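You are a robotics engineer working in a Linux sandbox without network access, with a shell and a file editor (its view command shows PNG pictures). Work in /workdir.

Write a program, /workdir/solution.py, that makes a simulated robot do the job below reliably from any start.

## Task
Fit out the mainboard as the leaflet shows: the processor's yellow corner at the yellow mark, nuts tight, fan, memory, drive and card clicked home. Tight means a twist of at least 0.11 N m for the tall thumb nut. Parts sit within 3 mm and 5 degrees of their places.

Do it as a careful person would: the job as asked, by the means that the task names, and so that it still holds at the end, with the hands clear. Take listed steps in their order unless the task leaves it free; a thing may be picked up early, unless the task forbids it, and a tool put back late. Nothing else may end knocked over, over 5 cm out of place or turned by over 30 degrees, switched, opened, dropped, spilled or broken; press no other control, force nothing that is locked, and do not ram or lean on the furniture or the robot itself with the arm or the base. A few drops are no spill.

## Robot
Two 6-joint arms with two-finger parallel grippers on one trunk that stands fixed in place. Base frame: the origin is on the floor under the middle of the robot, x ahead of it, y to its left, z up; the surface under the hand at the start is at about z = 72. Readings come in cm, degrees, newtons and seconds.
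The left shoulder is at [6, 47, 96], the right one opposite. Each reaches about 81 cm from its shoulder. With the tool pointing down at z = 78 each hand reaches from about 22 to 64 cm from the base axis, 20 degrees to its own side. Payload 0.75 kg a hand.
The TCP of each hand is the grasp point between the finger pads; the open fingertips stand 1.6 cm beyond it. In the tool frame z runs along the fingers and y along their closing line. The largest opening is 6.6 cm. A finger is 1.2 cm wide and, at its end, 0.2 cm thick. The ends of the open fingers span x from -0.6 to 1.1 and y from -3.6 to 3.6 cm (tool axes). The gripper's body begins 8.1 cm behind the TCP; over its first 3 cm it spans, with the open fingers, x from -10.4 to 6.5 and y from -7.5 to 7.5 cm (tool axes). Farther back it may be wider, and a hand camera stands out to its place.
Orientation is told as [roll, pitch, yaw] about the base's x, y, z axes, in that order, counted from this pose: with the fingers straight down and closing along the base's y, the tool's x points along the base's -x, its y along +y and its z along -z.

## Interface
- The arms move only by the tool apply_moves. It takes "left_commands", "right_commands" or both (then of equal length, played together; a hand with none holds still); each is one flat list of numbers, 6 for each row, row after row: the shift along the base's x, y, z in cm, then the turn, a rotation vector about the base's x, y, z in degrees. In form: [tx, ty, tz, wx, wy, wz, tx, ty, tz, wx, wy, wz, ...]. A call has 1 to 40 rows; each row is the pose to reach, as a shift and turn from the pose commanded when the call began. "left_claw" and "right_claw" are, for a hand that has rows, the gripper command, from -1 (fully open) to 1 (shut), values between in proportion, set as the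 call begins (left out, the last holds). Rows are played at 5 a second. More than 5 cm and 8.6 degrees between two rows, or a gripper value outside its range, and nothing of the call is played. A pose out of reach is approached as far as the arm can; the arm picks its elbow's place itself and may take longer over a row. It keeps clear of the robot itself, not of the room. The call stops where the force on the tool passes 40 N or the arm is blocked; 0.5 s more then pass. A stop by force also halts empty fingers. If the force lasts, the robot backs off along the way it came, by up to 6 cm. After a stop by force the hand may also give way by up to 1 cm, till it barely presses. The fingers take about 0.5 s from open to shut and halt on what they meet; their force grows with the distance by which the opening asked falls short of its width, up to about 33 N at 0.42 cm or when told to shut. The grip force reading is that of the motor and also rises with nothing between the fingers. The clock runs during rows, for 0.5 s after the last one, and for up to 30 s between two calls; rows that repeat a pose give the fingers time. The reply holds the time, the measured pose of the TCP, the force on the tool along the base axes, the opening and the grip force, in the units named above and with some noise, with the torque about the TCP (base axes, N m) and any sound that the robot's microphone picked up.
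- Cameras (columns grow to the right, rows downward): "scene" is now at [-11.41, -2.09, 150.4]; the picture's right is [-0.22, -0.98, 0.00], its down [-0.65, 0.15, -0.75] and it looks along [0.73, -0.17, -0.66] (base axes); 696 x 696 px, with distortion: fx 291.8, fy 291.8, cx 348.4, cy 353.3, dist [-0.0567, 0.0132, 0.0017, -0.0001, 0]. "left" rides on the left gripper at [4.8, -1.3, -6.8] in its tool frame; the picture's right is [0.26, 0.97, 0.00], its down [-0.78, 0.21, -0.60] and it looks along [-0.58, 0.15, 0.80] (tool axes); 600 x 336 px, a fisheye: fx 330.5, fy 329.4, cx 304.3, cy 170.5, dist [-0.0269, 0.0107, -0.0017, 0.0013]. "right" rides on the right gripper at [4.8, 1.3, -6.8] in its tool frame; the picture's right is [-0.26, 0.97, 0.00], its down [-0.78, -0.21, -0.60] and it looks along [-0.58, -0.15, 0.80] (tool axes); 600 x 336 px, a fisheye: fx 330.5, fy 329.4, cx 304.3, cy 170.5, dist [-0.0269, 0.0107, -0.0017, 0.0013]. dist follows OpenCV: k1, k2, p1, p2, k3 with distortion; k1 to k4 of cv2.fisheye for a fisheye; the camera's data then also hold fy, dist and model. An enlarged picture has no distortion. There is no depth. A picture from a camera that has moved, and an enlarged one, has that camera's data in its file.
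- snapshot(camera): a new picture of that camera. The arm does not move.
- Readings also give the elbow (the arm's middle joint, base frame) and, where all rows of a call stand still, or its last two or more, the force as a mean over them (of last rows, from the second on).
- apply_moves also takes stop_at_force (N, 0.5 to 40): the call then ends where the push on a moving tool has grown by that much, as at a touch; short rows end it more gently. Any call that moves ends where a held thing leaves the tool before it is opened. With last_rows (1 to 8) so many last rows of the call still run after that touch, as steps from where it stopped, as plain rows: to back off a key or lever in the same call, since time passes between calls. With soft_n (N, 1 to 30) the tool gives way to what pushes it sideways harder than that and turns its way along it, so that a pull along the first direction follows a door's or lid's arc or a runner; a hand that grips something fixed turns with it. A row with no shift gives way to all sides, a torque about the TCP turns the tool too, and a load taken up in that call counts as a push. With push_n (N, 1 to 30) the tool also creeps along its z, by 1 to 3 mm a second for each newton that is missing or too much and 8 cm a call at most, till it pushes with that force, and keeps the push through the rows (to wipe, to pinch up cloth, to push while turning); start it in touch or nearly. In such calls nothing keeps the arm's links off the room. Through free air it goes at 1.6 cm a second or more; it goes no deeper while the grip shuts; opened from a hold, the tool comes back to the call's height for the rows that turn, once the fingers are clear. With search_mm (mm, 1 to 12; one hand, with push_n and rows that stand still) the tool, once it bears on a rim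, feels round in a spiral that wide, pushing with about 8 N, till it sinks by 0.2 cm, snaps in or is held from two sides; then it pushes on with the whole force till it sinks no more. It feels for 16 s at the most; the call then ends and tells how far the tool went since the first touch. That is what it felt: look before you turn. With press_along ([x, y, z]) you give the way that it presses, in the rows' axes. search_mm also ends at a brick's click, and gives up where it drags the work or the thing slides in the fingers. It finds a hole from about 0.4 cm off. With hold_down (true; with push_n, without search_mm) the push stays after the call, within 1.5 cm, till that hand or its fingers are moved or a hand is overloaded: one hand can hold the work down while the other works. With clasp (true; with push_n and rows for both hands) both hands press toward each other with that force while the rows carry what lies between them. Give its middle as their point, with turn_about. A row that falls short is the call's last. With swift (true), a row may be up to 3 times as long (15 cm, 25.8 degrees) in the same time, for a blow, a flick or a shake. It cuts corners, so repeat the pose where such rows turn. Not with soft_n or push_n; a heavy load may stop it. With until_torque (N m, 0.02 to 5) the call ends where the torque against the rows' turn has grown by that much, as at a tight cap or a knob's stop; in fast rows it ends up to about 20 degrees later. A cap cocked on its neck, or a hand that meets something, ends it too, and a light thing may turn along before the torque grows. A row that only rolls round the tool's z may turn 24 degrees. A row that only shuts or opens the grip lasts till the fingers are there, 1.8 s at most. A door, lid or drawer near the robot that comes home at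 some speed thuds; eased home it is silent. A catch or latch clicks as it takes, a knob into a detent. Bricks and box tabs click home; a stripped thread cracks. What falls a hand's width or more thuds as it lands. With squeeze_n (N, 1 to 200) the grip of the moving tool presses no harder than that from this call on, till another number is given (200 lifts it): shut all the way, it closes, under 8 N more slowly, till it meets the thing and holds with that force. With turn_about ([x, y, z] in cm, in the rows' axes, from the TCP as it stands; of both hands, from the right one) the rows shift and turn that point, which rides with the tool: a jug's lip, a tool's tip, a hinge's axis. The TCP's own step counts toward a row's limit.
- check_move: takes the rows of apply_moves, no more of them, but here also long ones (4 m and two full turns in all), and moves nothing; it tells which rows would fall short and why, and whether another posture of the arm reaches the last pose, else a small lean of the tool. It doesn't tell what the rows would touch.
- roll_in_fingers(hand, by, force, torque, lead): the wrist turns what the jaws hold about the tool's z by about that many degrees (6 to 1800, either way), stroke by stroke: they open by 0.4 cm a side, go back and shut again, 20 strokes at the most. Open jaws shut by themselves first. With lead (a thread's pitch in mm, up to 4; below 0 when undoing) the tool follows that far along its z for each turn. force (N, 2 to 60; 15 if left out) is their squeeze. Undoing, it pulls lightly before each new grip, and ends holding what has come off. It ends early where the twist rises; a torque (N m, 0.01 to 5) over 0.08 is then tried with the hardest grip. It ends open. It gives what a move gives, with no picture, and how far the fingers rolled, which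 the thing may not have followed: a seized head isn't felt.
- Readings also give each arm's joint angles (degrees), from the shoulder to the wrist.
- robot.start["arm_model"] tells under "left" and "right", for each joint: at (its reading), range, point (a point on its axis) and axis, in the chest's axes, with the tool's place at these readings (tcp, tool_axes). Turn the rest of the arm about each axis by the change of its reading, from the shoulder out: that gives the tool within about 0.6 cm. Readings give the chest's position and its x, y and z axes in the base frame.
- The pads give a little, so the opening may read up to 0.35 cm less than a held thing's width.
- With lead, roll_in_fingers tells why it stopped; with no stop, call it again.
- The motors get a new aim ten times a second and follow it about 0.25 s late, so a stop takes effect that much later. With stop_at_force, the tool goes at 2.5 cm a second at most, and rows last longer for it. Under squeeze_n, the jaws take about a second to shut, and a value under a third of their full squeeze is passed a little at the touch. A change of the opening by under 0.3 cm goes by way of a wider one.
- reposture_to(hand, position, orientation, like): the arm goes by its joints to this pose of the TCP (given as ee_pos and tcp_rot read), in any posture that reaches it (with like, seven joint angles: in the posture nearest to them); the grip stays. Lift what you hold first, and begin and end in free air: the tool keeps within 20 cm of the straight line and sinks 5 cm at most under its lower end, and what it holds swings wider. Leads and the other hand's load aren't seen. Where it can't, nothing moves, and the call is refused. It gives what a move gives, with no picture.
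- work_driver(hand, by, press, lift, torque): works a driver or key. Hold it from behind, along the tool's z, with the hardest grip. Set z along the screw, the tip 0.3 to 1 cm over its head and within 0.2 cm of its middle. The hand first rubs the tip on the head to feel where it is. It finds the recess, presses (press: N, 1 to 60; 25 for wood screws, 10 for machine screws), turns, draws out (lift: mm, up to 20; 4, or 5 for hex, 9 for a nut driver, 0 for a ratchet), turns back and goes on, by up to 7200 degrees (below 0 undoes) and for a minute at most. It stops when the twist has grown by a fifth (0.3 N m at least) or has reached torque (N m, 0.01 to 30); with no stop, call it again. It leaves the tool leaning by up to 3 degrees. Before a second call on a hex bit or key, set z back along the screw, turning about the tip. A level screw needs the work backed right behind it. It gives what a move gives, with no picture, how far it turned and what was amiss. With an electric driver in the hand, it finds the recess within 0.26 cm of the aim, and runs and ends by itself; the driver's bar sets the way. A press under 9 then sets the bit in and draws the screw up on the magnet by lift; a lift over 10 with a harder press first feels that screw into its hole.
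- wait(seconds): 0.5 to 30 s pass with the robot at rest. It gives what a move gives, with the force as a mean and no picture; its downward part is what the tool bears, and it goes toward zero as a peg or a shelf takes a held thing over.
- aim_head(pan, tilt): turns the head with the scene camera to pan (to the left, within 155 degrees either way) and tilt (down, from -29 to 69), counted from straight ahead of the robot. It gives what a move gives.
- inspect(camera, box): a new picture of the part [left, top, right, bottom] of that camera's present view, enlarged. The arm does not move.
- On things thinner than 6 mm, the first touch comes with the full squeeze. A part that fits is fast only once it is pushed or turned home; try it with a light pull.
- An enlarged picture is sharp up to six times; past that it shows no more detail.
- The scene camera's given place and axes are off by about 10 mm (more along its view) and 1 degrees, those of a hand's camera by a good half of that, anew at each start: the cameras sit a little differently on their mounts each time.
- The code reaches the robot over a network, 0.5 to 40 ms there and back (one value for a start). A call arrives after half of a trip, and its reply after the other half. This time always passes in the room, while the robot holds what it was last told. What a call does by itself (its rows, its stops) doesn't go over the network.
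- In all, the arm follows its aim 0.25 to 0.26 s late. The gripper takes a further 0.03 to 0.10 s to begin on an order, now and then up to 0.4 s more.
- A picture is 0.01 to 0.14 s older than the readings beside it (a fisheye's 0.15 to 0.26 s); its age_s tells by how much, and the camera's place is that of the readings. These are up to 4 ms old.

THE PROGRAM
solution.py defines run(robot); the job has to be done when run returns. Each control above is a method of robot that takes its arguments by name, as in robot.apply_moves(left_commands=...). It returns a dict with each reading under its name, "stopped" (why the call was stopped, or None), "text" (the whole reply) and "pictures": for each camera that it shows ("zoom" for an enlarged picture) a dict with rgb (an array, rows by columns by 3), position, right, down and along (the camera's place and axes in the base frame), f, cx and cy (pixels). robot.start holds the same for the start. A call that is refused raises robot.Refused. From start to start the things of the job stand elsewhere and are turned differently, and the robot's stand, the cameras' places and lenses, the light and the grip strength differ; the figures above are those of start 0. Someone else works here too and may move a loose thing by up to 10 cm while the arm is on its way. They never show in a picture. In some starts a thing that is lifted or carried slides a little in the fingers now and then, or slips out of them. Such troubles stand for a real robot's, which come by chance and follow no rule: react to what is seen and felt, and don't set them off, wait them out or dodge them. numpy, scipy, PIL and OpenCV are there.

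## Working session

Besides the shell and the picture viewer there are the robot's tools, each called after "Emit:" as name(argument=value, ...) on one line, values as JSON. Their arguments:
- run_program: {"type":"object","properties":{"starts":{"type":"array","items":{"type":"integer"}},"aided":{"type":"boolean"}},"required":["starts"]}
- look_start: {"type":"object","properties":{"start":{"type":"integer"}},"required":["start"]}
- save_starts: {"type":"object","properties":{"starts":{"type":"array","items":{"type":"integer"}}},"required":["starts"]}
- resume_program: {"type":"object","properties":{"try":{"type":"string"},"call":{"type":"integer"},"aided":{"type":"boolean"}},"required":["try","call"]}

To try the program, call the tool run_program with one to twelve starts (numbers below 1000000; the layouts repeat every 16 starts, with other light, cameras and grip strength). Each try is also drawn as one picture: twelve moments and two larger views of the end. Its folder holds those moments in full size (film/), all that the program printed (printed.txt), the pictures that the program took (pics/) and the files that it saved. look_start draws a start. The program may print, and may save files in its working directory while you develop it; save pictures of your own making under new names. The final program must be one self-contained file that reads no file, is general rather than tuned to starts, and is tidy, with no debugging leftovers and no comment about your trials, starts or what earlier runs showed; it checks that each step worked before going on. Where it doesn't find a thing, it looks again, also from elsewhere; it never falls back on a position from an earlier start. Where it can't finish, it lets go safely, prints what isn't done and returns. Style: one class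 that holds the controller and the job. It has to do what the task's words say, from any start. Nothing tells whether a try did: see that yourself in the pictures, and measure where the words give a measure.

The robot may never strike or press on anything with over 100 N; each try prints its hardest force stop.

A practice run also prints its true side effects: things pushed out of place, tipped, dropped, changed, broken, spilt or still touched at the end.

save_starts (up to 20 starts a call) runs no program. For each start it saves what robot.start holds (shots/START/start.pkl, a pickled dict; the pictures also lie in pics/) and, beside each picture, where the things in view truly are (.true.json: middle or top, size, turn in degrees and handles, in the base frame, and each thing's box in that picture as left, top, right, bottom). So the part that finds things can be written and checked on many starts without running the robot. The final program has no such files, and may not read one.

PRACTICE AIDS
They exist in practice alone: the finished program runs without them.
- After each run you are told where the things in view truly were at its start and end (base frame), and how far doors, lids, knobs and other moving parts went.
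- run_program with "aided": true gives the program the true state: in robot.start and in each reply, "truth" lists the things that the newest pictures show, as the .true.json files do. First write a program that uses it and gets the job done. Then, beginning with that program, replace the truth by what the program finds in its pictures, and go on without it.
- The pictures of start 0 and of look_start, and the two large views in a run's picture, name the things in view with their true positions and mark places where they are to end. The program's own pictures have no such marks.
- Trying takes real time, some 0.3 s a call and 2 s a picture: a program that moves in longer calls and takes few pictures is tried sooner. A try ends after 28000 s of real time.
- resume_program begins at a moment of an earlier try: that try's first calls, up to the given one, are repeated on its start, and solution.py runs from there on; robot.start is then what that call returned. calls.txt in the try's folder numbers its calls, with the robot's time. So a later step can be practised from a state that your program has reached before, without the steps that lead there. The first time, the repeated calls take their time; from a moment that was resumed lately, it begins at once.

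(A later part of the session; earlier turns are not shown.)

View /workdir/view/m.png

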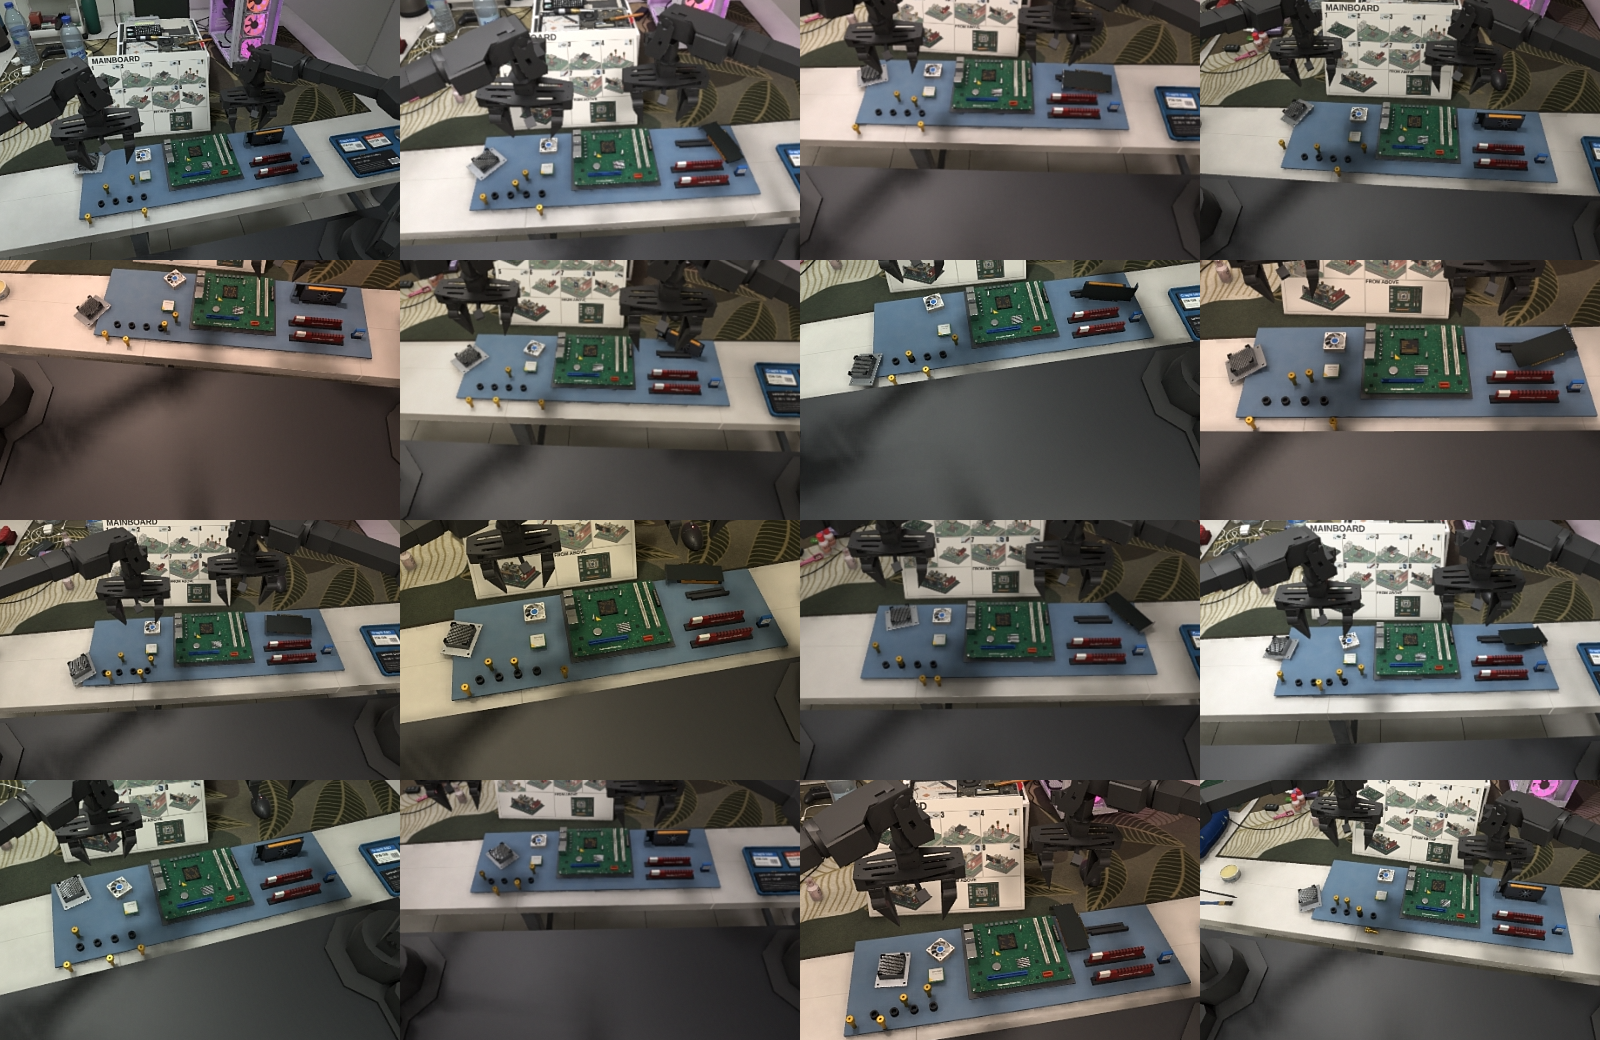

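```bash
cd /workdir; cat > solution.py <<'EOF'
import numpy as np, pickle, os, time
def proj(p, X):
    d = np.array(X, float) - p['position']
    x, y, z = d @ p['right'], d @ p['down'], d @ p['along']
    x /= z; y /= z
    k = p['dist']; r2 = x*x+y*y; s = 1+k[0]*r2+k[1]*r2*r2
    return p['cx']+p['f']*x*s, p['cy']+p['f']*y*s
def run(robot):
    s = robot.start
    T = {t['name']: t for t in s['truth']}
    n = 12
    dl = np.array([25, 45, 104]) - s['left_ee_pos']; dr = np.array([22, -55, 104]) - s['right_ee_pos']
    L = np.array([np.r_[dl*(i+1)/n, 0, 0, 0] for i in range(n)]); R = np.array([np.r_[dr*(i+1)/n, 0, 0, 0] for i in range(n)])
    t0 = time.time()
    r = robot.apply_moves(left_commands=L.ravel().tolist(), right_commands=R.ravel().tolist())
    print(time.time()-t0, list(r['pictures']), r['text'])
    p = s['pictures']['scene']
    b = np.array(T['blue kit board']['centre'])
    for X, h in ((T['graphics card']['centre'], 45), (b+[-5, 28, 0], 60), (b+[2, 0, 0], 58), (b+[22, 11, 12], 66)):
        u, v = proj(p, X)
        t0 = time.time()
        z = robot.inspect(camera='scene', box=[int(u-h), int(v-h), int(u+h), int(v+h)])
        print(time.time()-t0, z['text'])
EOF
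```

```text
(no output)
```

Emit:
run_program(starts=[1,2,5,6,7,8,9,10,11,14,15,4], aided=true)

```text
start 1: the program ran to its end; ended at 3 s after 5 calls; force stops 0; side effects: none; picture: runs/003_start1/film.png
truly, at the start (base frame, cm): processor middle [42.0, 11.0, 74.4], turned -90.0 degrees; finned heatsink middle [45.5, 28.8, 74.6], turned 136.0 degrees; tall thumb nut middle [29.5, 12.1, 73.9], turned 116.0 degrees; tall thumb nut middle [39.5, 16.5, 75.1], turned 81.0 degrees; tall thumb nut middle [36.4, 18.8, 75.1], turned 89.0 degrees; tall thumb nut middle [32.7, 26.7, 75.1], turned 159.0 degrees; white heatsink fan middle [50.5, 11.0, 73.9], turned -90.0 degrees; red memory stick middle [34.9, -31.5, 75.0], turned 180.0 degrees; red memory stick middle [39.9, -31.5, 75.0], turned 180.0 degrees; plug-in drive middle [37.5, -43.0, 75.0], turned -90.0 degrees; graphics card middle [48.5, -41.2, 74.0], turned -165.0 degrees; test mainboard middle [45.3, -8.0, 75.6], turned -90.0 degrees; blue kit board middle [43.5, -8.0, 73.2], turned -90.0 degrees
truly, at the end (base frame, cm): processor middle [42.0, 11.0, 74.4], turned -90.0 degrees; finned heatsink middle [45.5, 28.8, 74.6], turned 136.0 degrees; tall thumb nut middle [29.5, 12.1, 73.9], turned 116.0 degrees; tall thumb nut middle [39.5, 16.5, 75.1], turned 81.0 degrees; tall thumb nut middle [36.4, 18.8, 75.1], turned 89.0 degrees; tall thumb nut middle [32.7, 26.7, 75.1], turned 159.0 degrees; white heatsink fan middle [50.5, 11.0, 73.9], turned -90.0 degrees; red memory stick middle [34.9, -31.5, 75.0], turned 180.0 degrees; red memory stick middle [39.9, -31.5, 75.0], turned 180.0 degrees; plug-in drive middle [37.5, -43.0, 75.0], turned -90.0 degrees; graphics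 card middle [48.5, -41.2, 74.0], turned -165.0 degrees; laptop battery middle [33.0, -69.0, 72.8], turned -89.0 degrees; blue brush middle [32.0, 66.3, 72.3], turned -82.0 degrees; solid state drive middle [42.0, -65.0, 72.7], turned -92.0 degrees; plastic spudger middle [36.0, 66.0, 72.2], turned -94.0 degrees; alcohol pad middle [44.0, 65.0, 73.4], turned -90.0 degrees
2.3863658905029297 [] time_s: 2.9
left_ee_pos: [25.23, 44.76, 104.67]
left_tcp_rot: [-0.3, 0.6, -0.2]
left_force: [8.5, -2.0, 3.8]
left_wrist_torque: [-0.03, -0.25, 0.04]
left_finger_gap: 6.6
left_grip_force: 0.1
left_joint angles: [6.3, -31.2, 0.0, 121.4, 0.4, 90.4, 6.1]
left_elbow: [-4.56, 48.15, 124.79]
right_ee_pos: [22.26, -54.66, 104.67]
right_tcp_rot: [0.5, 0.3, 0.2]
right_force: [-1.6, 1.0, -0.4]
right_wrist_torque: [0.04, 0.03, -0.01]
right_finger_gap: 6.61
right_grip_force: 0.0
right_joint angles: [-25.6, -34.0, 0.0, 123.2, 0.3, 91.4, -25.8]
right_elbow: [-4.71, -41.83, 124.1]
left joints allow a turn about the tool's z of: [180.0, -170.0]
right joints allow a turn about the tool's z of: [200.0, -140.0]
chest position: [-0.01, 0.0, 95.99]
chest axes: [[1.0, 0.0, 0.0], [0.0, 1.0, 0.0], [0.0, 0.0, 1.0]]
head pan, tilt: [-3.8, 45.6]
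1.6682591438293457 7.53 times; it has an f, cx and cy of its own
1.5682809352874756 5.67 times; it has an f, cx and cy of its own
1.2765545845031738 5.96 times; it has an f, cx and cy of its own
2.4550232887268066 5.22 times; it has an f, cx and cy of its own

start 2: the program ran to its end; ended at 3 s after 5 calls; force stops 0; side effects: none; picture: runs/003_start2/film.png
truly, at the start (base frame, cm): processor middle [47.0, 21.0, 74.4], turned -90.0 degrees; finned heatsink middle [53.7, 40.1, 74.6], turned -72.0 degrees; tall thumb nut middle [34.7, 21.3, 73.9], turned -133.0 degrees; tall thumb nut middle [42.4, 24.2, 75.1], turned -109.0 degrees; tall thumb nut middle [44.2, 29.6, 75.1], turned -151.0 degrees; tall thumb nut middle [33.4, 39.2, 73.9], turned 175.0 degrees; white heatsink fan middle [55.5, 21.0, 73.9], turned -90.0 degrees; red memory stick middle [39.9, -21.5, 75.0], turned 180.0 degrees; red memory stick middle [44.9, -21.5, 75.0], turned 180.0 degrees; plug-in drive middle [42.5, -33.0, 75.0], turned -90.0 degrees; graphics card middle [51.7, -26.4, 74.9], turned -95.0 degrees; test mainboard middle [50.3, 2.0, 75.6], turned -90.0 degrees; blue kit board middle [48.5, 2.0, 73.2], turned -90.0 degrees; mainboard leaflet middle [74.5, 14.8, 85.7], turned -93.0 degrees
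truly, at the end (base frame, cm): processor middle [47.0, 21.0, 74.4], turned -90.0 degrees; finned heatsink middle [53.7, 40.1, 74.6], turned -72.0 degrees; tall thumb nut middle [34.7, 21.3, 73.9], turned -133.0 degrees; tall thumb nut middle [42.4, 24.2, 75.1], turned -109.0 degrees; tall thumb nut middle [44.2, 29.6, 75.1], turned -151.0 degrees; tall thumb nut middle [33.4, 39.2, 73.9], turned 175.0 degrees; white heatsink fan middle [55.5, 21.0, 73.9], turned -90.0 degrees; red memory stick middle [39.9, -21.5, 75.0], turned 180.0 degrees; red memory stick middle [44.9, -21.5, 75.0], turned 180.0 degrees; plug-in drive middle [42.5, -33.0, 75.0], turned -90.0 degrees; graphics card middle [51.7, -26.4, 74.9], turned -95.0 degrees; laptop battery middle [38.0, -59.0, 72.8], turned -89.0 degrees; blue parts tray middle [42.5, -66.0, 72.9], turned -90.0 degrees; solid state drive middle [47.0, -55.0, 72.7], turned -92.0 degrees; solid state drive middle [47.0, -66.5, 72.7], turned -87.0 degrees
2.0074775218963623 [] time_s: 2.9
left_ee_pos: [25.41, 44.78, 104.28]
left_tcp_rot: [0.1, 0.3, -0.2]
left_force: [8.1, -1.6, 3.1]
left_wrist_torque: [0.02, -0.34, 0.05]
left_finger_gap: 6.58
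left_grip_force: 0.0
left_joint angles: [6.5, -31.0, 0.0, 122.0, 0.0, 89.4, 6.3]
left_elbow: [-4.32, 48.23, 124.98]
right_ee_pos: [22.07, -54.88, 104.6]
right_tcp_rot: [0.6, 0.1, 0.3]
right_force: [0.7, 0.0, -2.9]
right_wrist_torque: [-0.21, -0.26, -0.03]
right_finger_gap: 6.62
right_grip_force: 0.1
right_joint angles: [-26.6, -34.2, 0.0, 123.4, 0.5, 91.2, -27.0]
right_elbow: [-4.62, -41.58, 124.11]
left joints allow a turn about the tool's z of: [180.0, -170.0]
right joints allow a turn about the tool's z of: [200.0, -140.0]
chest position: [-0.01, -0.0, 96.0]
chest axes: [[1.0, 0.0, 0.0], [0.0, 1.0, 0.0], [0.0, 0.0, 1.0]]
head pan, tilt: [1.6, 55.0]
1.6699767112731934 7.57 times; it has an f, cx and cy of its own
1.3412892818450928 5.68 times; it has an f, cx and cy of its own
1.1428778171539307 5.96 times; it has an f, cx and cy of its own
2.0617353916168213 5.12 times; it has an f, cx and cy of its own

start 5: the program ran to its end; ended at 3 s after 5 calls; force stops 0; side effects: none; picture: runs/003_start5/film.png
truly, at the start (base frame, cm): processor middle [47.0, 21.0, 74.4], turned -90.0 degrees; finned heatsink middle [49.9, 40.6, 74.6], turned -40.0 degrees; tall thumb nut middle [33.9, 15.9, 73.9], turned 9.0 degrees; tall thumb nut middle [43.8, 26.7, 75.1], turned -79.0 degrees; tall thumb nut middle [34.2, 28.4, 73.9], turned 176.0 degrees; tall thumb nut middle [33.9, 35.9, 73.9], turned 72.0 degrees; white heatsink fan middle [54.2, 20.9, 73.9], turned -113.0 degrees; red memory stick middle [39.9, -21.5, 75.0], turned 180.0 degrees; red memory stick middle [44.9, -21.5, 75.0], turned 180.0 degrees; plug-in drive middle [42.5, -33.0, 75.0], turned -90.0 degrees; graphics card middle [56.8, -24.5, 76.7], turned -124.0 degrees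; test mainboard middle [50.3, 2.0, 75.6], turned -90.0 degrees; blue kit board middle [48.5, 2.0, 73.2], turned -90.0 degrees
truly, at the end (base frame, cm): processor middle [47.0, 21.0, 74.4], turned -90.0 degrees; finned heatsink middle [49.9, 40.6, 74.6], turned -40.0 degrees; tall thumb nut middle [33.9, 15.9, 73.9], turned 9.0 degrees; tall thumb nut middle [43.8, 26.7, 75.1], turned -79.0 degrees; tall thumb nut middle [34.2, 28.4, 73.9], turned 176.0 degrees; tall thumb nut middle [33.9, 35.9, 73.9], turned 72.0 degrees; white heatsink fan middle [54.2, 20.9, 73.9], turned -113.0 degrees; red memory stick middle [39.9, -21.5, 75.0], turned 180.0 degrees; red memory stick middle [44.9, -21.5, 75.0], turned 180.0 degrees; plug-in drive middle [42.5, -33.0, 75.0], turned -90.0 degrees; graphics card middle [56.8, -24.5, 76.7], turned -124.0 degrees; laptop battery middle [38.0, -59.0, 72.8], turned -89.0 degrees; blue parts tray middle [42.5, -66.0, 72.9], turned -90.0 degrees; solid state drive middle [47.0, -55.0, 72.7], turned -92.0 degrees; solid state drive middle [47.0, -66.5, 72.7], turned -87.0 degrees
2.6374430656433105 [] time_s: 3.0
left_ee_pos: [25.1, 45.05, 104.38]
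left_tcp_rot: [0.0, 0.3, -0.2]
left_force: [7.0, -0.3, 2.6]
left_wrist_torque: [0.04, -0.34, 0.0]
left_finger_gap: 6.61
left_grip_force: 0.0
left_joint angles: [5.9, -31.6, 0.0, 122.3, 0.0, 89.7, 5.6]
left_elbow: [-4.63, 48.22, 124.77]
right_ee_pos: [21.7, -54.8, 104.63]
right_tcp_rot: [0.6, 0.1, 0.2]
right_force: [-3.4, 2.0, -0.2]
right_wrist_torque: [0.17, 0.16, -0.01]
right_finger_gap: 6.62
right_grip_force: 0.1
right_joint angles: [-26.9, -35.0, 0.0, 123.8, 0.5, 91.6, -27.2]
right_elbow: [-4.82, -41.27, 124.03]
left joints allow a turn about the tool's z of: [180.0, -170.0]
right joints allow a turn about the tool's z of: [200.0, -140.0]
chest position: [0.02, -0.01, 95.99]
chest axes: [[1.0, 0.0, 0.0], [0.0, 1.0, 0.0], [0.0, 0.0, 1.0]]
head pan, tilt: [1.5, 53.2]
1.7162971496582031 7.58 times; it has an f, cx and cy of its own
1.3185498714447021 5.69 times; it has an f, cx and cy of its own
1.6968498229980469 5.97 times; it has an f, cx and cy of its own
2.1536734104156494 5.14 times; it has an f, cx and cy of its own

start 6: the program ran to its end; ended at 3 s after 5 calls; force stops 0; side effects: none; picture: runs/003_start6/film.png
truly, at the start (base frame, cm): processor middle [37.0, 6.0, 74.4], turned -90.0 degrees; finned heatsink middle [28.9, 28.0, 74.2], turned 164.0 degrees; tall thumb nut middle [32.5, 3.2, 75.1], turned -141.0 degrees; tall thumb nut middle [24.8, 11.5, 73.9], turned 70.0 degrees; tall thumb nut middle [29.5, 15.4, 75.1], turned -90.0 degrees; tall thumb nut middle [23.8, 20.2, 73.9], turned -11.0 degrees; white heatsink fan middle [47.2, 8.3, 73.9], turned 102.0 degrees; red memory stick middle [29.9, -36.5, 75.0], turned 180.0 degrees; red memory stick middle [34.9, -36.5, 75.0], turned 180.0 degrees; plug-in drive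 middle [32.5, -48.0, 75.0], turned -90.0 degrees; graphics card middle [41.4, -42.1, 76.7], turned 75.0 degrees; test mainboard middle [40.3, -13.0, 75.6], turned -90.0 degrees; blue kit board middle [38.5, -13.0, 73.2], turned -90.0 degrees; mainboard leaflet middle [63.5, 0.0, 85.7], turned -92.0 degrees; computer mouse middle [65.4, -40.9, 74.1], turned -94.0 degrees; memory module middle [83.9, -13.2, 91.6], turned -90.0 degrees
truly, at the end (base frame, cm): processor middle [37.0, 6.0, 74.4], turned -90.0 degrees; finned heatsink middle [28.9, 28.0, 74.2], turned 164.0 degrees; tall thumb nut middle [32.5, 3.2, 75.1], turned -141.0 degrees; tall thumb nut middle [24.8, 11.5, 73.9], turned 70.0 degrees; tall thumb nut middle [29.5, 15.4, 75.1], turned -90.0 degrees; tall thumb nut middle [23.8, 20.2, 73.9], turned -11.0 degrees; white heatsink fan middle [47.2, 8.3, 73.9], turned 102.0 degrees; red memory stick middle [29.9, -36.5, 75.0], turned 180.0 degrees; red memory stick middle [34.9, -36.5, 75.0], turned 180.0 degrees; plug-in drive middle [32.5, -48.0, 75.0], turned -90.0 degrees; graphics card middle [41.4, -42.1, 76.7], turned 75.0 degrees; blue brush middle [27.0, 61.3, 72.3], turned -82.0 degrees; plastic spudger middle [31.0, 61.0, 72.2], turned -94.0 degrees; laptop battery middle [28.0, -74.0, 72.8], turned -89.0 degrees; alcohol pad middle [39.0, 60.0, 73.4], turned -90.0 degrees; solid state drive middle [37.0, -70.0, 72.7], turned -92.0 degrees
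2.774759531021118 [] time_s: 3.0
left_ee_pos: [25.42, 44.71, 104.75]
left_tcp_rot: [-0.2, 0.3, -0.3]
left_force: [8.8, -2.6, 4.0]
left_wrist_torque: [0.02, -0.32, 0.01]
left_finger_gap: 6.59
left_grip_force: 0.2
left_joint angles: [6.4, -31.0, 0.0, 121.0, 0.2, 90.3, 6.1]
left_elbow: [-4.44, 48.21, 124.99]
right_ee_pos: [22.4, -55.0, 104.51]
right_tcp_rot: [0.3, 0.3, 0.2]
right_force: [6.6, -3.3, 2.7]
right_wrist_torque: [-0.14, -0.22, -0.04]
right_finger_gap: 6.57
right_grip_force: 0.0
right_joint angles: [-26.1, -33.5, 0.0, 123.2, 0.1, 90.8, -26.4]
right_elbow: [-4.52, -41.7, 124.09]
left joints allow a turn about the tool's z of: [180.0, -170.0]
right joints allow a turn about the tool's z of: [200.0, -140.0]
chest position: [0.02, -0.01, 95.99]
chest axes: [[1.0, 0.0, 0.0], [0.0, 1.0, 0.0], [0.0, 0.0, 1.0]]
head pan, tilt: [-9.1, 63.4]
1.6422133445739746 7.46 times; it has an f, cx and cy of its own
1.3885178565979004 5.68 times; it has an f, cx and cy of its own
1.8828892707824707 5.92 times; it has an f, cx and cy of its own
1.6342713832855225 5.04 times; it has an f, cx and cy of its own

start 7: the program ran to its end; ended at 3 s after 5 calls; force stops 0; side effects: none; picture: runs/003_start7/film.png
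truly, at the start (base frame, cm): processor middle [37.0, 16.0, 74.4], turned -90.0 degrees; finned heatsink middle [39.8, 36.8, 74.5], turned 116.0 degrees; tall thumb nut middle [23.8, 14.3, 73.9], turned -173.0 degrees; tall thumb nut middle [35.0, 20.4, 75.1], turned -40.0 degrees; tall thumb nut middle [34.2, 24.1, 75.1], turned 175.0 degrees; tall thumb nut middle [24.0, 31.7, 73.9], turned 157.0 degrees; white heatsink fan middle [45.5, 16.0, 73.9], turned -90.0 degrees; red memory stick middle [29.9, -26.5, 75.0], turned -180.0 degrees; red memory stick middle [34.9, -26.5, 75.0], turned -180.0 degrees; plug-in drive middle [32.5, -38.0, 75.0], turned -90.0 degrees; graphics card middle [42.8, -32.6, 75.2], turned 109.0 degrees; test mainboard middle [40.3, -3.0, 75.6], turned -90.0 degrees; blue kit board middle [38.5, -3.0, 73.2], turned -90.0 degrees; mainboard leaflet middle [64.5, 8.8, 85.7], turned -93.0 degrees
truly, at the end (base frame, cm): processor middle [37.0, 16.0, 74.4], turned -90.0 degrees; finned heatsink middle [39.8, 36.8, 74.5], turned 116.0 degrees; tall thumb nut middle [23.8, 14.3, 73.9], turned -173.0 degrees; tall thumb nut middle [35.0, 20.4, 75.1], turned -40.0 degrees; tall thumb nut middle [34.2, 24.1, 75.1], turned 175.0 degrees; tall thumb nut middle [24.0, 31.7, 73.9], turned 157.0 degrees; white heatsink fan middle [45.5, 16.0, 73.9], turned -90.0 degrees; red memory stick middle [29.9, -26.5, 75.0], turned -180.0 degrees; red memory stick middle [34.9, -26.5, 75.0], turned -180.0 degrees; plug-in drive middle [32.5, -38.0, 75.0], turned -90.0 degrees; graphics card middle [42.8, -32.6, 75.2], turned 109.0 degrees; laptop battery middle [28.0, -64.0, 72.8], turned -89.0 degrees; solid state drive middle [37.0, -60.0, 72.7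], turned -92.0 degrees; blue parts tray middle [32.5, -71.0, 72.9], turned -90.0 degrees; solid state drive middle [37.0, -71.5, 72.7], turned -87.0 degrees; blue brush middle [27.0, 71.3, 72.3], turned -82.0 degrees
2.67667555809021 [] time_s: 2.9
left_ee_pos: [25.29, 44.8, 104.38]
left_tcp_rot: [-0.4, 0.3, -0.2]
left_force: [8.2, -1.8, 3.0]
left_wrist_torque: [0.03, -0.29, 0.03]
left_finger_gap: 6.58
left_grip_force: 0.1
left_joint angles: [6.0, -31.3, 0.0, 122.0, 0.4, 89.5, 5.8]
left_elbow: [-4.33, 47.96, 124.64]
right_ee_pos: [21.97, -54.57, 104.35]
right_tcp_rot: [0.8, 0.6, 0.0]
right_force: [-3.8, 1.3, -6.3]
right_wrist_torque: [-0.11, -0.32, -0.01]
right_finger_gap: 6.58
right_grip_force: 0.0
right_joint angles: [-25.9, -34.4, 0.0, 124.0, 0.4, 91.3, -25.9]
right_elbow: [-4.74, -42.06, 124.34]
left joints allow a turn about the tool's z of: [180.0, -170.0]
right joints allow a turn about the tool's z of: [200.0, -140.0]
chest position: [0.01, 0.0, 96.01]
chest axes: [[1.0, 0.0, 0.0], [0.0, 1.0, 0.0], [0.0, 0.0, 1.0]]
head pan, tilt: [0.5, 56.3]
1.7413828372955322 7.53 times; it has an f, cx and cy of its own
1.2414703369140625 5.71 times; it has an f, cx and cy of its own
1.3451852798461914 5.98 times; it has an f, cx and cy of its own
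1.340470314025879 5.16 times; it has an f, cx and cy of its own

start 8: the program ran to its end; ended at 3 s after 5 calls; force stops 0; side effects: none; picture: runs/003_start8/film.png
truly, at the start (base frame, cm): processor middle [42.0, 11.0, 74.4], turned -90.0 degrees; finned heatsink middle [36.9, 32.3, 74.4], turned 25.0 degrees; tall thumb nut middle [36.8, 10.7, 75.1], turned -32.0 degrees; tall thumb nut middle [32.5, 13.6, 75.1], turned -15.0 degrees; tall thumb nut middle [38.7, 19.7, 75.1], turned -11.0 degrees; tall thumb nut middle [32.5, 22.6, 75.1], turned 150.0 degrees; white heatsink fan middle [50.5, 11.0, 73.9], turned -90.0 degrees; red memory stick middle [34.9, -31.5, 75.0], turned 180.0 degrees; red memory stick middle [39.9, -31.5, 75.0], turned 180.0 degrees; plug-in drive middle [37.5, -43.0, 75.0], turned -90.0 degrees; graphics card middle [47.6, -33.1, 75.2], turned -97.0 degrees; test mainboard middle [45.3, -8.0, 75.6], turned -90.0 degrees; blue kit board middle [43.5, -8.0, 73.2], turned -90.0 degrees; mainboard leaflet middle [70.8, 4.4, 85.7], turned -94.0 degrees
truly, at the end (base frame, cm): processor middle [42.0, 11.0, 74.4], turned -90.0 degrees; finned heatsink middle [36.9, 32.3, 74.4], turned 25.0 degrees; tall thumb nut middle [36.8, 10.7, 75.1], turned -32.0 degrees; tall thumb nut middle [32.5, 13.6, 75.1], turned -15.0 degrees; tall thumb nut middle [38.7, 19.7, 75.1], turned -11.0 degrees; tall thumb nut middle [32.5, 22.6, 75.1], turned 150.0 degrees; white heatsink fan middle [50.5, 11.0, 73.9], turned -90.0 degrees; red memory stick middle [34.9, -31.5, 75.0], turned 180.0 degrees; red memory stick middle [39.9, -31.5, 75.0], turned 180.0 degrees; plug-in drive middle [37.5, -43.0, 75.0], turned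 -90.0 degrees; graphics card middle [47.6, -33.1, 75.2], turned -97.0 degrees; laptop battery middle [33.0, -69.0, 72.8], turned -89.0 degrees; solid state drive middle [42.0, -65.0, 72.7], turned -92.0 degrees; blue brush middle [32.0, 66.3, 72.3], turned -82.0 degrees; plastic spudger middle [36.0, 66.0, 72.2], turned -94.0 degrees; blue parts tray middle [37.5, -76.0, 72.9], turned -90.0 degrees
2.8772175312042236 [] time_s: 2.9
left_ee_pos: [25.17, 44.71, 104.67]
left_tcp_rot: [-0.1, 0.2, -0.2]
left_force: [8.3, -0.1, 3.4]
left_wrist_torque: [0.05, -0.27, 0.0]
left_finger_gap: 6.6
left_grip_force: 0.1
left_joint angles: [6.6, -31.5, 0.0, 121.6, 0.2, 90.1, 6.3]
left_elbow: [-4.67, 48.04, 124.87]
right_ee_pos: [22.0, -54.93, 104.56]
right_tcp_rot: [0.8, 0.6, 0.2]
right_force: [3.1, -0.9, -1.1]
right_wrist_torque: [-0.05, -0.28, 0.0]
right_finger_gap: 6.61
right_grip_force: 0.1
right_joint angles: [-26.8, -33.9, 0.0, 123.3, 0.4, 91.6, -27.1]
right_elbow: [-4.32, -41.39, 124.27]
left joints allow a turn about the tool's z of: [180.0, -170.0]
right joints allow a turn about the tool's z of: [200.0, -140.0]
chest position: [0.0, 0.02, 96.0]
chest axes: [[1.0, 0.0, 0.0], [0.0, 1.0, 0.0], [0.0, 0.0, 1.0]]
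head pan, tilt: [-4.0, 52.3]
1.708772897720337 7.59 times; it has an f, cx and cy of its own
1.3574578762054443 5.70 times; it has an f, cx and cy of its own
1.414621353149414 5.97 times; it has an f, cx and cy of its own
2.2053682804107666 5.17 times; it has an f, cx and cy of its own

start 9: the program ran to its end; ended at 3 s after 5 calls; force stops 0; side effects: none; picture: runs/003_start9/film.png
truly, at the start (base frame, cm): processor middle [37.0, 6.0, 74.4], turned -90.0 degrees; finned heatsink middle [41.5, 23.8, 74.6], turned 161.0 degrees; tall thumb nut middle [27.2, 0.9, 75.1], turned -165.0 degrees; tall thumb nut middle [31.2, 11.4, 75.1], turned -113.0 degrees; tall thumb nut middle [32.0, 17.0, 75.1], turned 163.0 degrees; tall thumb nut middle [26.7, 22.0, 75.1], turned -172.0 degrees; white heatsink fan middle [45.5, 6.0, 73.9], turned -90.0 degrees; red memory stick middle [29.9, -36.5, 75.0], turned 180.0 degrees; red memory stick middle [34.9, -36.5, 75.0], turned 180.0 degrees; plug-in drive middle [32.4, -48.0, 75.0], turned -90.0 degrees; graphics card middle [50.5, -36.3, 74.0], turned -102.0 degrees; test mainboard middle [40.3, -13.0, 75.6], turned -90.0 degrees; blue kit board middle [38.5, -13.0, 73.2], turned -90.0 degrees; mainboard leaflet middle [62.9, -0.7, 85.7], turned -91.0 degrees; computer mouse middle [65.4, -40.9, 74.1], turned -94.0 degrees
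truly, at the end (base frame, cm): processor middle [37.0, 6.0, 74.4], turned -90.0 degrees; finned heatsink middle [41.5, 23.8, 74.6], turned 161.0 degrees; tall thumb nut middle [27.2, 0.9, 75.1], turned -165.0 degrees; tall thumb nut middle [31.2, 11.4, 75.1], turned -113.0 degrees; tall thumb nut middle [32.0, 17.0, 75.1], turned 163.0 degrees; tall thumb nut middle [26.7, 22.0, 75.1], turned -172.0 degrees; white heatsink fan middle [45.5, 6.0, 73.9], turned -90.0 degrees; red memory stick middle [29.9, -36.5, 75.0], turned 180.0 degrees; red memory stick middle [34.9, -36.5, 75.0], turned 180.0 degrees; plug-in drive middle [32.4, -48.0, 75.0], turned -90.0 degrees; graphics card middle [50.5, -36.3, 74.0], turned -102.0 degrees; blue brush middle [27.0, 61.3, 72.3], turned -82.0 degrees; plastic spudger middle [31.0, 61.0, 72.2], turned -94.0 degrees; laptop battery middle [28.0, -74.0, 72.8], turned -89.0 degrees; alcohol pad middle [39.0, 60.0, 73.4], turned -90.0 degrees; solid state drive middle [37.0, -70.0, 72.7], turned -92.0 degrees
2.7320621013641357 [] time_s: 3.0
left_ee_pos: [25.29, 44.81, 104.97]
left_tcp_rot: [-0.4, 0.3, -0.2]
left_force: [8.8, -1.2, 4.2]
left_wrist_torque: [-0.01, -0.35, 0.01]
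left_finger_gap: 6.6
left_grip_force: 0.1
left_joint angles: [6.0, -31.3, 0.0, 120.8, 0.4, 90.7, 5.8]
left_elbow: [-4.52, 47.98, 124.64]
right_ee_pos: [22.32, -55.13, 104.21]
right_tcp_rot: [0.4, 0.3, 0.4]
right_force: [7.4, -3.7, 4.6]
right_wrist_torque: [-0.11, -0.22, -0.03]
right_finger_gap: 6.6
right_grip_force: 0.0
right_joint angles: [-26.7, -33.5, 0.0, 123.7, 0.2, 90.3, -27.1]
right_elbow: [-4.43, -41.94, 124.22]
left joints allow a turn about the tool's z of: [180.0, -170.0]
right joints allow a turn about the tool's z of: [200.0, -140.0]
chest position: [0.0, 0.01, 96.0]
chest axes: [[1.0, 0.0, 0.0], [0.0, 1.0, 0.0], [0.0, 0.0, 1.0]]
head pan, tilt: [-9.6, 57.3]
1.627002239227295 7.59 times; it has an f, cx and cy of its own
1.2784700393676758 5.71 times; it has an f, cx and cy of its own
1.4860799312591553 5.97 times; it has an f, cx and cy of its own
1.6810474395751953 5.14 times; it has an f, cx and cy of its own

start 10: the program ran to its end; ended at 3 s after 5 calls; force stops 0; side effects: none; picture: runs/003_start10/film.png
truly, at the start (base frame, cm): processor middle [42.0, 16.0, 74.4], turned -90.0 degrees; finned heatsink middle [50.7, 28.0, 74.6], turned -76.0 degrees; tall thumb nut middle [29.3, 15.2, 73.9], turned -167.0 degrees; tall thumb nut middle [29.5, 19.0, 73.9], turned 49.0 degrees; tall thumb nut middle [34.5, 25.4, 75.1], turned -90.0 degrees; tall thumb nut middle [39.0, 32.5, 75.1], turned -36.0 degrees; white heatsink fan middle [50.5, 16.0, 73.9], turned -90.0 degrees; red memory stick middle [34.9, -26.5, 75.0], turned -180.0 degrees; red memory stick middle [39.9, -26.5, 75.0], turned -180.0 degrees; plug-in drive middle [37.5, -38.0, 75.0], turned -90.0 degrees; graphics card middle [51.5, -38.5, 74.0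], turned 32.0 degrees; test mainboard middle [45.3, -3.0, 75.6], turned -90.0 degrees; blue kit board middle [43.5, -3.0, 73.2], turned -90.0 degrees; mainboard leaflet middle [68.6, 7.4, 85.7], turned -90.0 degrees
truly, at the end (base frame, cm): processor middle [42.0, 16.0, 74.4], turned -90.0 degrees; finned heatsink middle [50.7, 28.0, 74.6], turned -76.0 degrees; tall thumb nut middle [29.3, 15.2, 73.9], turned -167.0 degrees; tall thumb nut middle [29.5, 19.0, 73.9], turned 49.0 degrees; tall thumb nut middle [34.5, 25.4, 75.1], turned -90.0 degrees; tall thumb nut middle [39.0, 32.5, 75.1], turned -36.0 degrees; white heatsink fan middle [50.5, 16.0, 73.9], turned -90.0 degrees; red memory stick middle [34.9, -26.5, 75.0], turned -180.0 degrees; red memory stick middle [39.9, -26.5, 75.0], turned -180.0 degrees; plug-in drive middle [37.5, -38.0, 75.0], turned -90.0 degrees; graphics card middle [51.5, -38.5, 74.0], turned 32.0 degrees; laptop battery middle [33.0, -64.0, 72.8], turned -89.0 degrees; solid state drive middle [42.0, -60.0, 72.7], turned -92.0 degrees; blue parts tray middle [37.5, -71.0, 72.9], turned -90.0 degrees; solid state drive middle [42.0, -71.5, 72.7], turned -87.0 degrees; blue brush middle [32.0, 71.3, 72.3], turned -82.0 degrees
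2.3039309978485107 [] time_s: 3.0
left_ee_pos: [25.25, 44.89, 104.58]
left_tcp_rot: [-0.4, 0.4, -0.2]
left_force: [9.7, -1.8, 4.3]
left_wrist_torque: [0.08, -0.3, 0.02]
left_finger_gap: 6.6
left_grip_force: 0.0
left_joint angles: [5.8, -31.3, 0.0, 121.7, 0.5, 90.0, 5.5]
left_elbow: [-4.27, 48.1, 124.69]
right_ee_pos: [21.86, -54.77, 104.43]
right_tcp_rot: [0.5, -0.2, 0.1]
right_force: [-4.3, 2.2, -6.9]
right_wrist_torque: [-0.16, -0.24, 0.03]
right_finger_gap: 6.59
right_grip_force: 0.1
right_joint angles: [-26.6, -35.0, 0.0, 124.2, 0.5, 90.8, -26.8]
right_elbow: [-4.94, -41.26, 124.25]
left joints allow a turn about the tool's z of: [180.0, -170.0]
right joints allow a turn about the tool's z of: [200.0, -140.0]
chest position: [-0.01, -0.01, 95.99]
chest axes: [[1.0, 0.0, 0.0], [0.0, 1.0, 0.0], [0.0, 0.0, 1.0]]
head pan, tilt: [-0.8, 53.3]
1.430299997329712 7.50 times; it has an f, cx and cy of its own
1.2202258110046387 5.70 times; it has an f, cx and cy of its own
1.2736742496490479 5.97 times; it has an f, cx and cy of its own
1.761951208114624 5.16 times; it has an f, cx and cy of its own

start 11: the program ran to its end; ended at 3 s after 5 calls; force stops 0; side effects: none; picture: runs/003_start11/film.png
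truly, at the start (base frame, cm): processor middle [47.0, 11.0, 74.4], turned -90.0 degrees; finned heatsink middle [52.2, 32.5, 74.4], turned -103.0 degrees; tall thumb nut middle [42.3, 7.4, 75.1], turned -114.0 degrees; tall thumb nut middle [40.8, 13.2, 75.1], turned -100.0 degrees; tall thumb nut middle [37.6, 18.3, 75.1], turned -99.0 degrees; tall thumb nut middle [40.6, 29.3, 75.1], turned -167.0 degrees; white heatsink fan middle [53.8, 11.7, 73.9], turned -69.0 degrees; red memory stick middle [39.9, -31.5, 75.0], turned 180.0 degrees; red memory stick middle [44.9, -31.5, 75.0], turned 180.0 degrees; plug-in drive middle [42.5, -43.0, 75.0], turned -90.0 degrees; graphics card middle [53.9, -41.0, 74.7], turned 102.0 degrees; test mainboard middle [50.3, -8.0, 75.6], turned -90.0 degrees; blue kit board middle [48.5, -8.0, 73.2], turned -90.0 degrees
truly, at the end (base frame, cm): processor middle [47.0, 11.0, 74.4], turned -90.0 degrees; finned heatsink middle [52.2, 32.5, 74.4], turned -103.0 degrees; tall thumb nut middle [42.3, 7.4, 75.1], turned -114.0 degrees; tall thumb nut middle [40.8, 13.2, 75.1], turned -100.0 degrees; tall thumb nut middle [37.6, 18.3, 75.1], turned -99.0 degrees; tall thumb nut middle [40.6, 29.3, 75.1], turned -167.0 degrees; white heatsink fan middle [53.8, 11.7, 73.9], turned -69.0 degrees; red memory stick middle [39.9, -31.5, 75.0], turned 180.0 degrees; red memory stick middle [44.9, -31.5, 75.0], turned 180.0 degrees; plug-in drive middle [42.5, -43.0, 75.0], turned -90.0 degrees; graphics card middle [53.9, -41.0, 74.7], turned 102.0 degrees; laptop battery middle [38.0, -69.0, 72.8], turned -89.0 degrees; blue brush middle [37.0, 66.3, 72.3], turned -82.0 degrees; plastic spudger middle [41.0, 66.0, 72.2], turned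 -94.0 degrees; solid state drive middle [47.0, -65.0, 72.7], turned -92.0 degrees; blue parts tray middle [42.5, -76.0, 72.9], turned -90.0 degrees
3.079777240753174 [] time_s: 2.9
left_ee_pos: [25.19, 44.77, 104.56]
left_tcp_rot: [-0.4, 0.2, -0.2]
left_force: [7.2, -0.4, 2.8]
left_wrist_torque: [-0.07, -0.21, 0.05]
left_finger_gap: 6.59
left_grip_force: 0.0
left_joint angles: [6.2, -31.6, 0.0, 121.8, 0.4, 89.9, 5.9]
left_elbow: [-4.61, 47.99, 124.81]
right_ee_pos: [21.86, -54.78, 104.77]
right_tcp_rot: [0.5, 0.3, 0.3]
right_force: [-0.4, 0.5, 2.9]
right_wrist_torque: [0.12, 0.34, -0.01]
right_finger_gap: 6.57
right_grip_force: 0.0
right_joint angles: [-26.5, -34.6, 0.0, 123.4, 0.3, 91.7, -26.8]
right_elbow: [-4.81, -41.54, 123.94]
left joints allow a turn about the tool's z of: [180.0, -170.0]
right joints allow a turn about the tool's z of: [200.0, -140.0]
chest position: [0.0, 0.02, 95.98]
chest axes: [[1.0, 0.0, 0.0], [0.0, 1.0, 0.0], [0.0, 0.0, 1.0]]
head pan, tilt: [-2.6, 47.9]
1.6585071086883545 7.53 times; it has an f, cx and cy of its own
1.357628583908081 5.71 times; it has an f, cx and cy of its own
1.506606101989746 5.97 times; it has an f, cx and cy of its own
2.0394036769866943 5.20 times; it has an f, cx and cy of its own

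start 14: the program ran to its end; ended at 3 s after 5 calls; force stops 0; side effects: none; picture: runs/003_start14/film.png
truly, at the start (base frame, cm): processor middle [37.0, 6.0, 74.4], turned -90.0 degrees; finned heatsink middle [40.7, 16.0, 74.6], turned -5.0 degrees; tall thumb nut middle [32.6, 7.8, 75.1], turned 167.0 degrees; tall thumb nut middle [31.0, 12.9, 75.1], turned -44.0 degrees; tall thumb nut middle [26.7, 17.5, 75.1], turned 16.0 degrees; tall thumb nut middle [27.7, 23.8, 75.1], turned -127.0 degrees; white heatsink fan middle [44.0, 4.6, 73.9], turned 41.0 degrees; red memory stick middle [29.9, -36.5, 75.0], turned 180.0 degrees; red memory stick middle [34.9, -36.5, 75.0], turned 180.0 degrees; plug-in drive middle [32.5, -48.0, 75.0], turned -90.0 degrees; graphics card middle [45.8, -28.5, 74.0], turned 180.0 degrees; test mainboard middle [40.3, -13.0, 75.6], turned -90.0 degrees; blue kit board middle [38.5, -13.0, 73.2], turned -90.0 degrees; mainboard leaflet middle [66.6, 1.3, 85.7], turned -96.0 degrees
truly, at the end (base frame, cm): processor middle [37.0, 6.0, 74.4], turned -90.0 degrees; finned heatsink middle [40.7, 16.0, 74.6], turned -5.0 degrees; tall thumb nut middle [32.6, 7.8, 75.1], turned 167.0 degrees; tall thumb nut middle [31.0, 12.9, 75.1], turned -44.0 degrees; tall thumb nut middle [26.7, 17.5, 75.1], turned 16.0 degrees; tall thumb nut middle [27.7, 23.8, 75.1], turned -127.0 degrees; white heatsink fan middle [44.0, 4.6, 73.9], turned 41.0 degrees; red memory stick middle [29.9, -36.5, 75.0], turned 180.0 degrees; red memory stick middle [34.9, -36.5, 75.0], turned 180.0 degrees; plug-in drive middle [32.5, -48.0, 75.0], turned -90.0 degrees; graphics card middle [45.8, -28.5, 74.0], turned 180.0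 degrees; blue brush middle [27.0, 61.3, 72.3], turned -82.0 degrees; plastic spudger middle [31.0, 61.0, 72.2], turned -94.0 degrees; laptop battery middle [28.0, -74.0, 72.8], turned -89.0 degrees; alcohol pad middle [39.0, 60.0, 73.4], turned -90.0 degrees; solid state drive middle [37.0, -70.0, 72.7], turned -92.0 degrees
2.942598819732666 [] time_s: 2.9
left_ee_pos: [25.22, 45.04, 104.98]
left_tcp_rot: [-0.2, 0.2, -0.3]
left_force: [6.7, -0.5, 2.6]
left_wrist_torque: [0.02, -0.31, 0.03]
left_finger_gap: 6.58
left_grip_force: 0.0
left_joint angles: [5.6, -31.5, 0.0, 121.0, 0.3, 90.7, 5.3]
left_elbow: [-4.63, 47.69, 124.68]
right_ee_pos: [22.14, -54.9, 104.37]
right_tcp_rot: [0.5, 0.2, 0.2]
right_force: [5.1, -1.2, -0.2]
right_wrist_torque: [-0.11, -0.29, -0.03]
right_finger_gap: 6.62
right_grip_force: 0.2
right_joint angles: [-26.5, -34.1, 0.0, 123.7, 0.3, 90.8, -26.7]
right_elbow: [-4.36, -41.85, 124.4]
left joints allow a turn about the tool's z of: [180.0, -170.0]
right joints allow a turn about the tool's z of: [200.0, -140.0]
chest position: [-0.0, -0.0, 96.0]
chest axes: [[1.0, 0.0, 0.0], [0.0, 1.0, 0.0], [0.0, 0.0, 1.0]]
head pan, tilt: [-9.5, 46.2]
1.6511859893798828 7.67 times; it has an f, cx and cy of its own
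1.2479443550109863 5.65 times; it has an f, cx and cy of its own
1.6362910270690918 5.96 times; it has an f, cx and cy of its own
1.7142884731292725 5.23 times; it has an f, cx and cy of its own

start 15: the program ran to its end; ended at 3 s after 5 calls; force stops 0; side effects: none; picture: runs/003_start15/film.png
truly, at the start (base frame, cm): processor middle [42.0, 16.0, 74.4], turned -90.0 degrees; finned heatsink middle [38.5, 39.2, 74.0], turned 24.0 degrees; tall thumb nut middle [29.7, 16.6, 72.8], turned -7.0 degrees; tall thumb nut middle [34.5, 21.2, 75.1], turned -90.0 degrees; tall thumb nut middle [37.1, 25.6, 75.1], turned 23.0 degrees; tall thumb nut middle [37.4, 29.1, 75.1], turned -177.0 degrees; white heatsink fan middle [50.5, 16.0, 73.9], turned -90.0 degrees; red memory stick middle [34.9, -26.5, 75.0], turned -180.0 degrees; red memory stick middle [39.9, -26.5, 75.0], turned -180.0 degrees; plug-in drive middle [37.5, -38.0, 75.0], turned -90.0 degrees; graphics card middle [48.8, -27.0, 76.7], turned -90.0 degrees; blue kit board middle [43.5, -3.0, 73.2], turned -90.0 degrees; test mainboard middle [45.3, -3.0, 75.6], turned -90.0 degrees; mainboard leaflet middle [69.0, 9.1, 85.7], turned -92.0 degrees
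truly, at the end (base frame, cm): processor middle [42.0, 16.0, 74.4], turned -90.0 degrees; finned heatsink middle [38.5, 39.2, 74.0], turned 24.0 degrees; tall thumb nut middle [29.7, 16.6, 72.8], turned -7.0 degrees; tall thumb nut middle [34.5, 21.2, 75.1], turned -90.0 degrees; tall thumb nut middle [37.1, 25.6, 75.1], turned 23.0 degrees; tall thumb nut middle [37.4, 29.1, 75.1], turned -177.0 degrees; white heatsink fan middle [50.5, 16.0, 73.9], turned -90.0 degrees; red memory stick middle [34.9, -26.5, 75.0], turned -180.0 degrees; red memory stick middle [39.9, -26.5, 75.0], turned -180.0 degrees; plug-in drive middle [37.5, -38.0, 75.0], turned -90.0 degrees; graphics card middle [48.8, -27.0, 76.7], turned -90.0 degrees; laptop battery middle [33.0, -64.0, 72.8], turned -89.0 degrees; solid state drive middle [42.0, -60.0, 72.7], turned -92.0 degrees; blue parts tray middle [37.5, -71.0, 72.9], turned -90.0 degrees; solid state drive middle [42.0, -71.5, 72.7], turned -87.0 degrees; blue brush middle [32.0, 71.3, 72.3], turned -82.0 degrees
2.810288429260254 [] time_s: 3.0
left_ee_pos: [25.17, 44.67, 104.35]
left_tcp_rot: [-0.2, 0.4, 0.1]
left_force: [8.1, -1.9, 4.3]
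left_wrist_torque: [-0.05, -0.24, 0.07]
left_finger_gap: 6.61
left_grip_force: 0.0
left_joint angles: [6.6, -31.4, 0.0, 122.1, 0.3, 89.7, 6.6]
left_elbow: [-4.61, 48.02, 124.76]
right_ee_pos: [22.05, -54.7, 104.33]
right_tcp_rot: [1.1, 0.6, 0.3]
right_force: [-2.2, 0.4, -6.6]
right_wrist_torque: [-0.04, -0.27, -0.03]
right_finger_gap: 6.58
right_grip_force: 0.1
right_joint angles: [-26.5, -34.0, 0.0, 123.9, 0.7, 91.2, -26.8]
right_elbow: [-4.57, -41.97, 123.98]
left joints allow a turn about the tool's z of: [180.0, -170.0]
right joints allow a turn about the tool's z of: [200.0, -140.0]
chest position: [-0.01, -0.0, 96.02]
chest axes: [[1.0, 0.0, 0.0], [0.0, 1.0, 0.0], [0.0, 0.0, 1.0]]
head pan, tilt: [8.8, 53.8]
1.6079275608062744 7.49 times; it has an f, cx and cy of its own
1.2790780067443848 5.74 times; it has an f, cx and cy of its own
1.2804172039031982 5.95 times; it has an f, cx and cy of its own
1.6394610404968262 5.16 times; it has an f, cx and cy of its own

start 4: the program ran to its end; ended at 3 s after 5 calls; force stops 0; side effects: none; picture: runs/003_start4/film.png
truly, at the start (base frame, cm): processor middle [42.0, 16.0, 74.4], turned -90.0 degrees; finned heatsink middle [39.2, 38.6, 74.1], turned 146.0 degrees; tall thumb nut middle [37.4, 13.1, 75.1], turned 144.0 degrees; tall thumb nut middle [34.1, 15.7, 75.1], turned -172.0 degrees; tall thumb nut middle [29.0, 25.7, 73.9], turned -62.0 degrees; tall thumb nut middle [30.3, 31.9, 73.9], turned -45.0 degrees; white heatsink fan middle [52.3, 15.4, 73.9], turned 47.0 degrees; red memory stick middle [34.9, -26.5, 75.0], turned 180.0 degrees; red memory stick middle [39.9, -26.5, 75.0], turned 180.0 degrees; plug-in drive middle [37.5, -38.0, 75.0], turned -90.0 degrees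; graphics card middle [48.8, -27.0, 76.7], turned -90.0 degrees; test mainboard middle [45.3, -3.0, 75.6], turned -90.0 degrees; blue kit board middle [43.5, -3.0, 73.2], turned -90.0 degrees; mainboard leaflet middle [68.7, 8.9, 85.7], turned -91.0 degrees
truly, at the end (base frame, cm): processor middle [42.0, 16.0, 74.4], turned -90.0 degrees; finned heatsink middle [39.2, 38.6, 74.1], turned 146.0 degrees; tall thumb nut middle [37.4, 13.1, 75.1], turned 144.0 degrees; tall thumb nut middle [34.1, 15.7, 75.1], turned -172.0 degrees; tall thumb nut middle [29.0, 25.7, 73.9], turned -62.0 degrees; tall thumb nut middle [30.3, 31.9, 73.9], turned -45.0 degrees; white heatsink fan middle [52.3, 15.4, 73.9], turned 47.0 degrees; red memory stick middle [34.9, -26.5, 75.0], turned 180.0 degrees; red memory stick middle [39.9, -26.5, 75.0], turned 180.0 degrees; plug-in drive middle [37.5, -38.0, 75.0], turned -90.0 degrees; graphics card middle [48.8, -27.0, 76.7], turned -90.0 degrees; laptop battery middle [33.0, -64.0, 72.8], turned -89.0 degrees; solid state drive middle [42.0, -60.0, 72.7], turned -92.0 degrees; blue parts tray middle [37.5, -71.0, 72.9], turned -90.0 degrees; solid state drive middle [42.0, -71.5, 72.7], turned -87.0 degrees; blue brush middle [32.0, 71.3, 72.3], turned -82.0 degrees
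2.899169683456421 [] time_s: 2.9
left_ee_pos: [25.2, 44.94, 104.51]
left_tcp_rot: [-0.3, 0.5, -0.2]
left_force: [8.4, -1.8, 4.4]
left_wrist_torque: [-0.03, -0.33, 0.02]
left_finger_gap: 6.63
left_grip_force: 0.1
left_joint angles: [5.8, -31.3, 0.0, 121.8, 0.3, 90.1, 5.5]
left_elbow: [-4.36, 48.22, 124.73]
right_ee_pos: [21.83, -54.81, 104.38]
right_tcp_rot: [0.9, 0.3, 0.3]
right_force: [-1.1, 0.5, -7.2]
right_wrist_torque: [-0.14, -0.24, 0.0]
right_finger_gap: 6.6
right_grip_force: 0.1
right_joint angles: [-27.0, -34.5, 0.0, 124.0, 0.7, 91.3, -27.3]
right_elbow: [-5.06, -41.42, 124.52]
left joints allow a turn about the tool's z of: [180.0, -170.0]
right joints allow a turn about the tool's z of: [200.0, -140.0]
chest position: [0.0, 0.01, 96.02]
chest axes: [[1.0, 0.0, 0.0], [0.0, 1.0, 0.0], [0.0, 0.0, 1.0]]
head pan, tilt: [5.1, 64.9]
1.6647772789001465 7.43 times; it has an f, cx and cy of its own
1.355264663696289 5.68 times; it has an f, cx and cy of its own
1.3635330200195312 5.88 times; it has an f, cx and cy of its own
1.889725685119629 5.00 times; it has an f, cx and cy of its own
```

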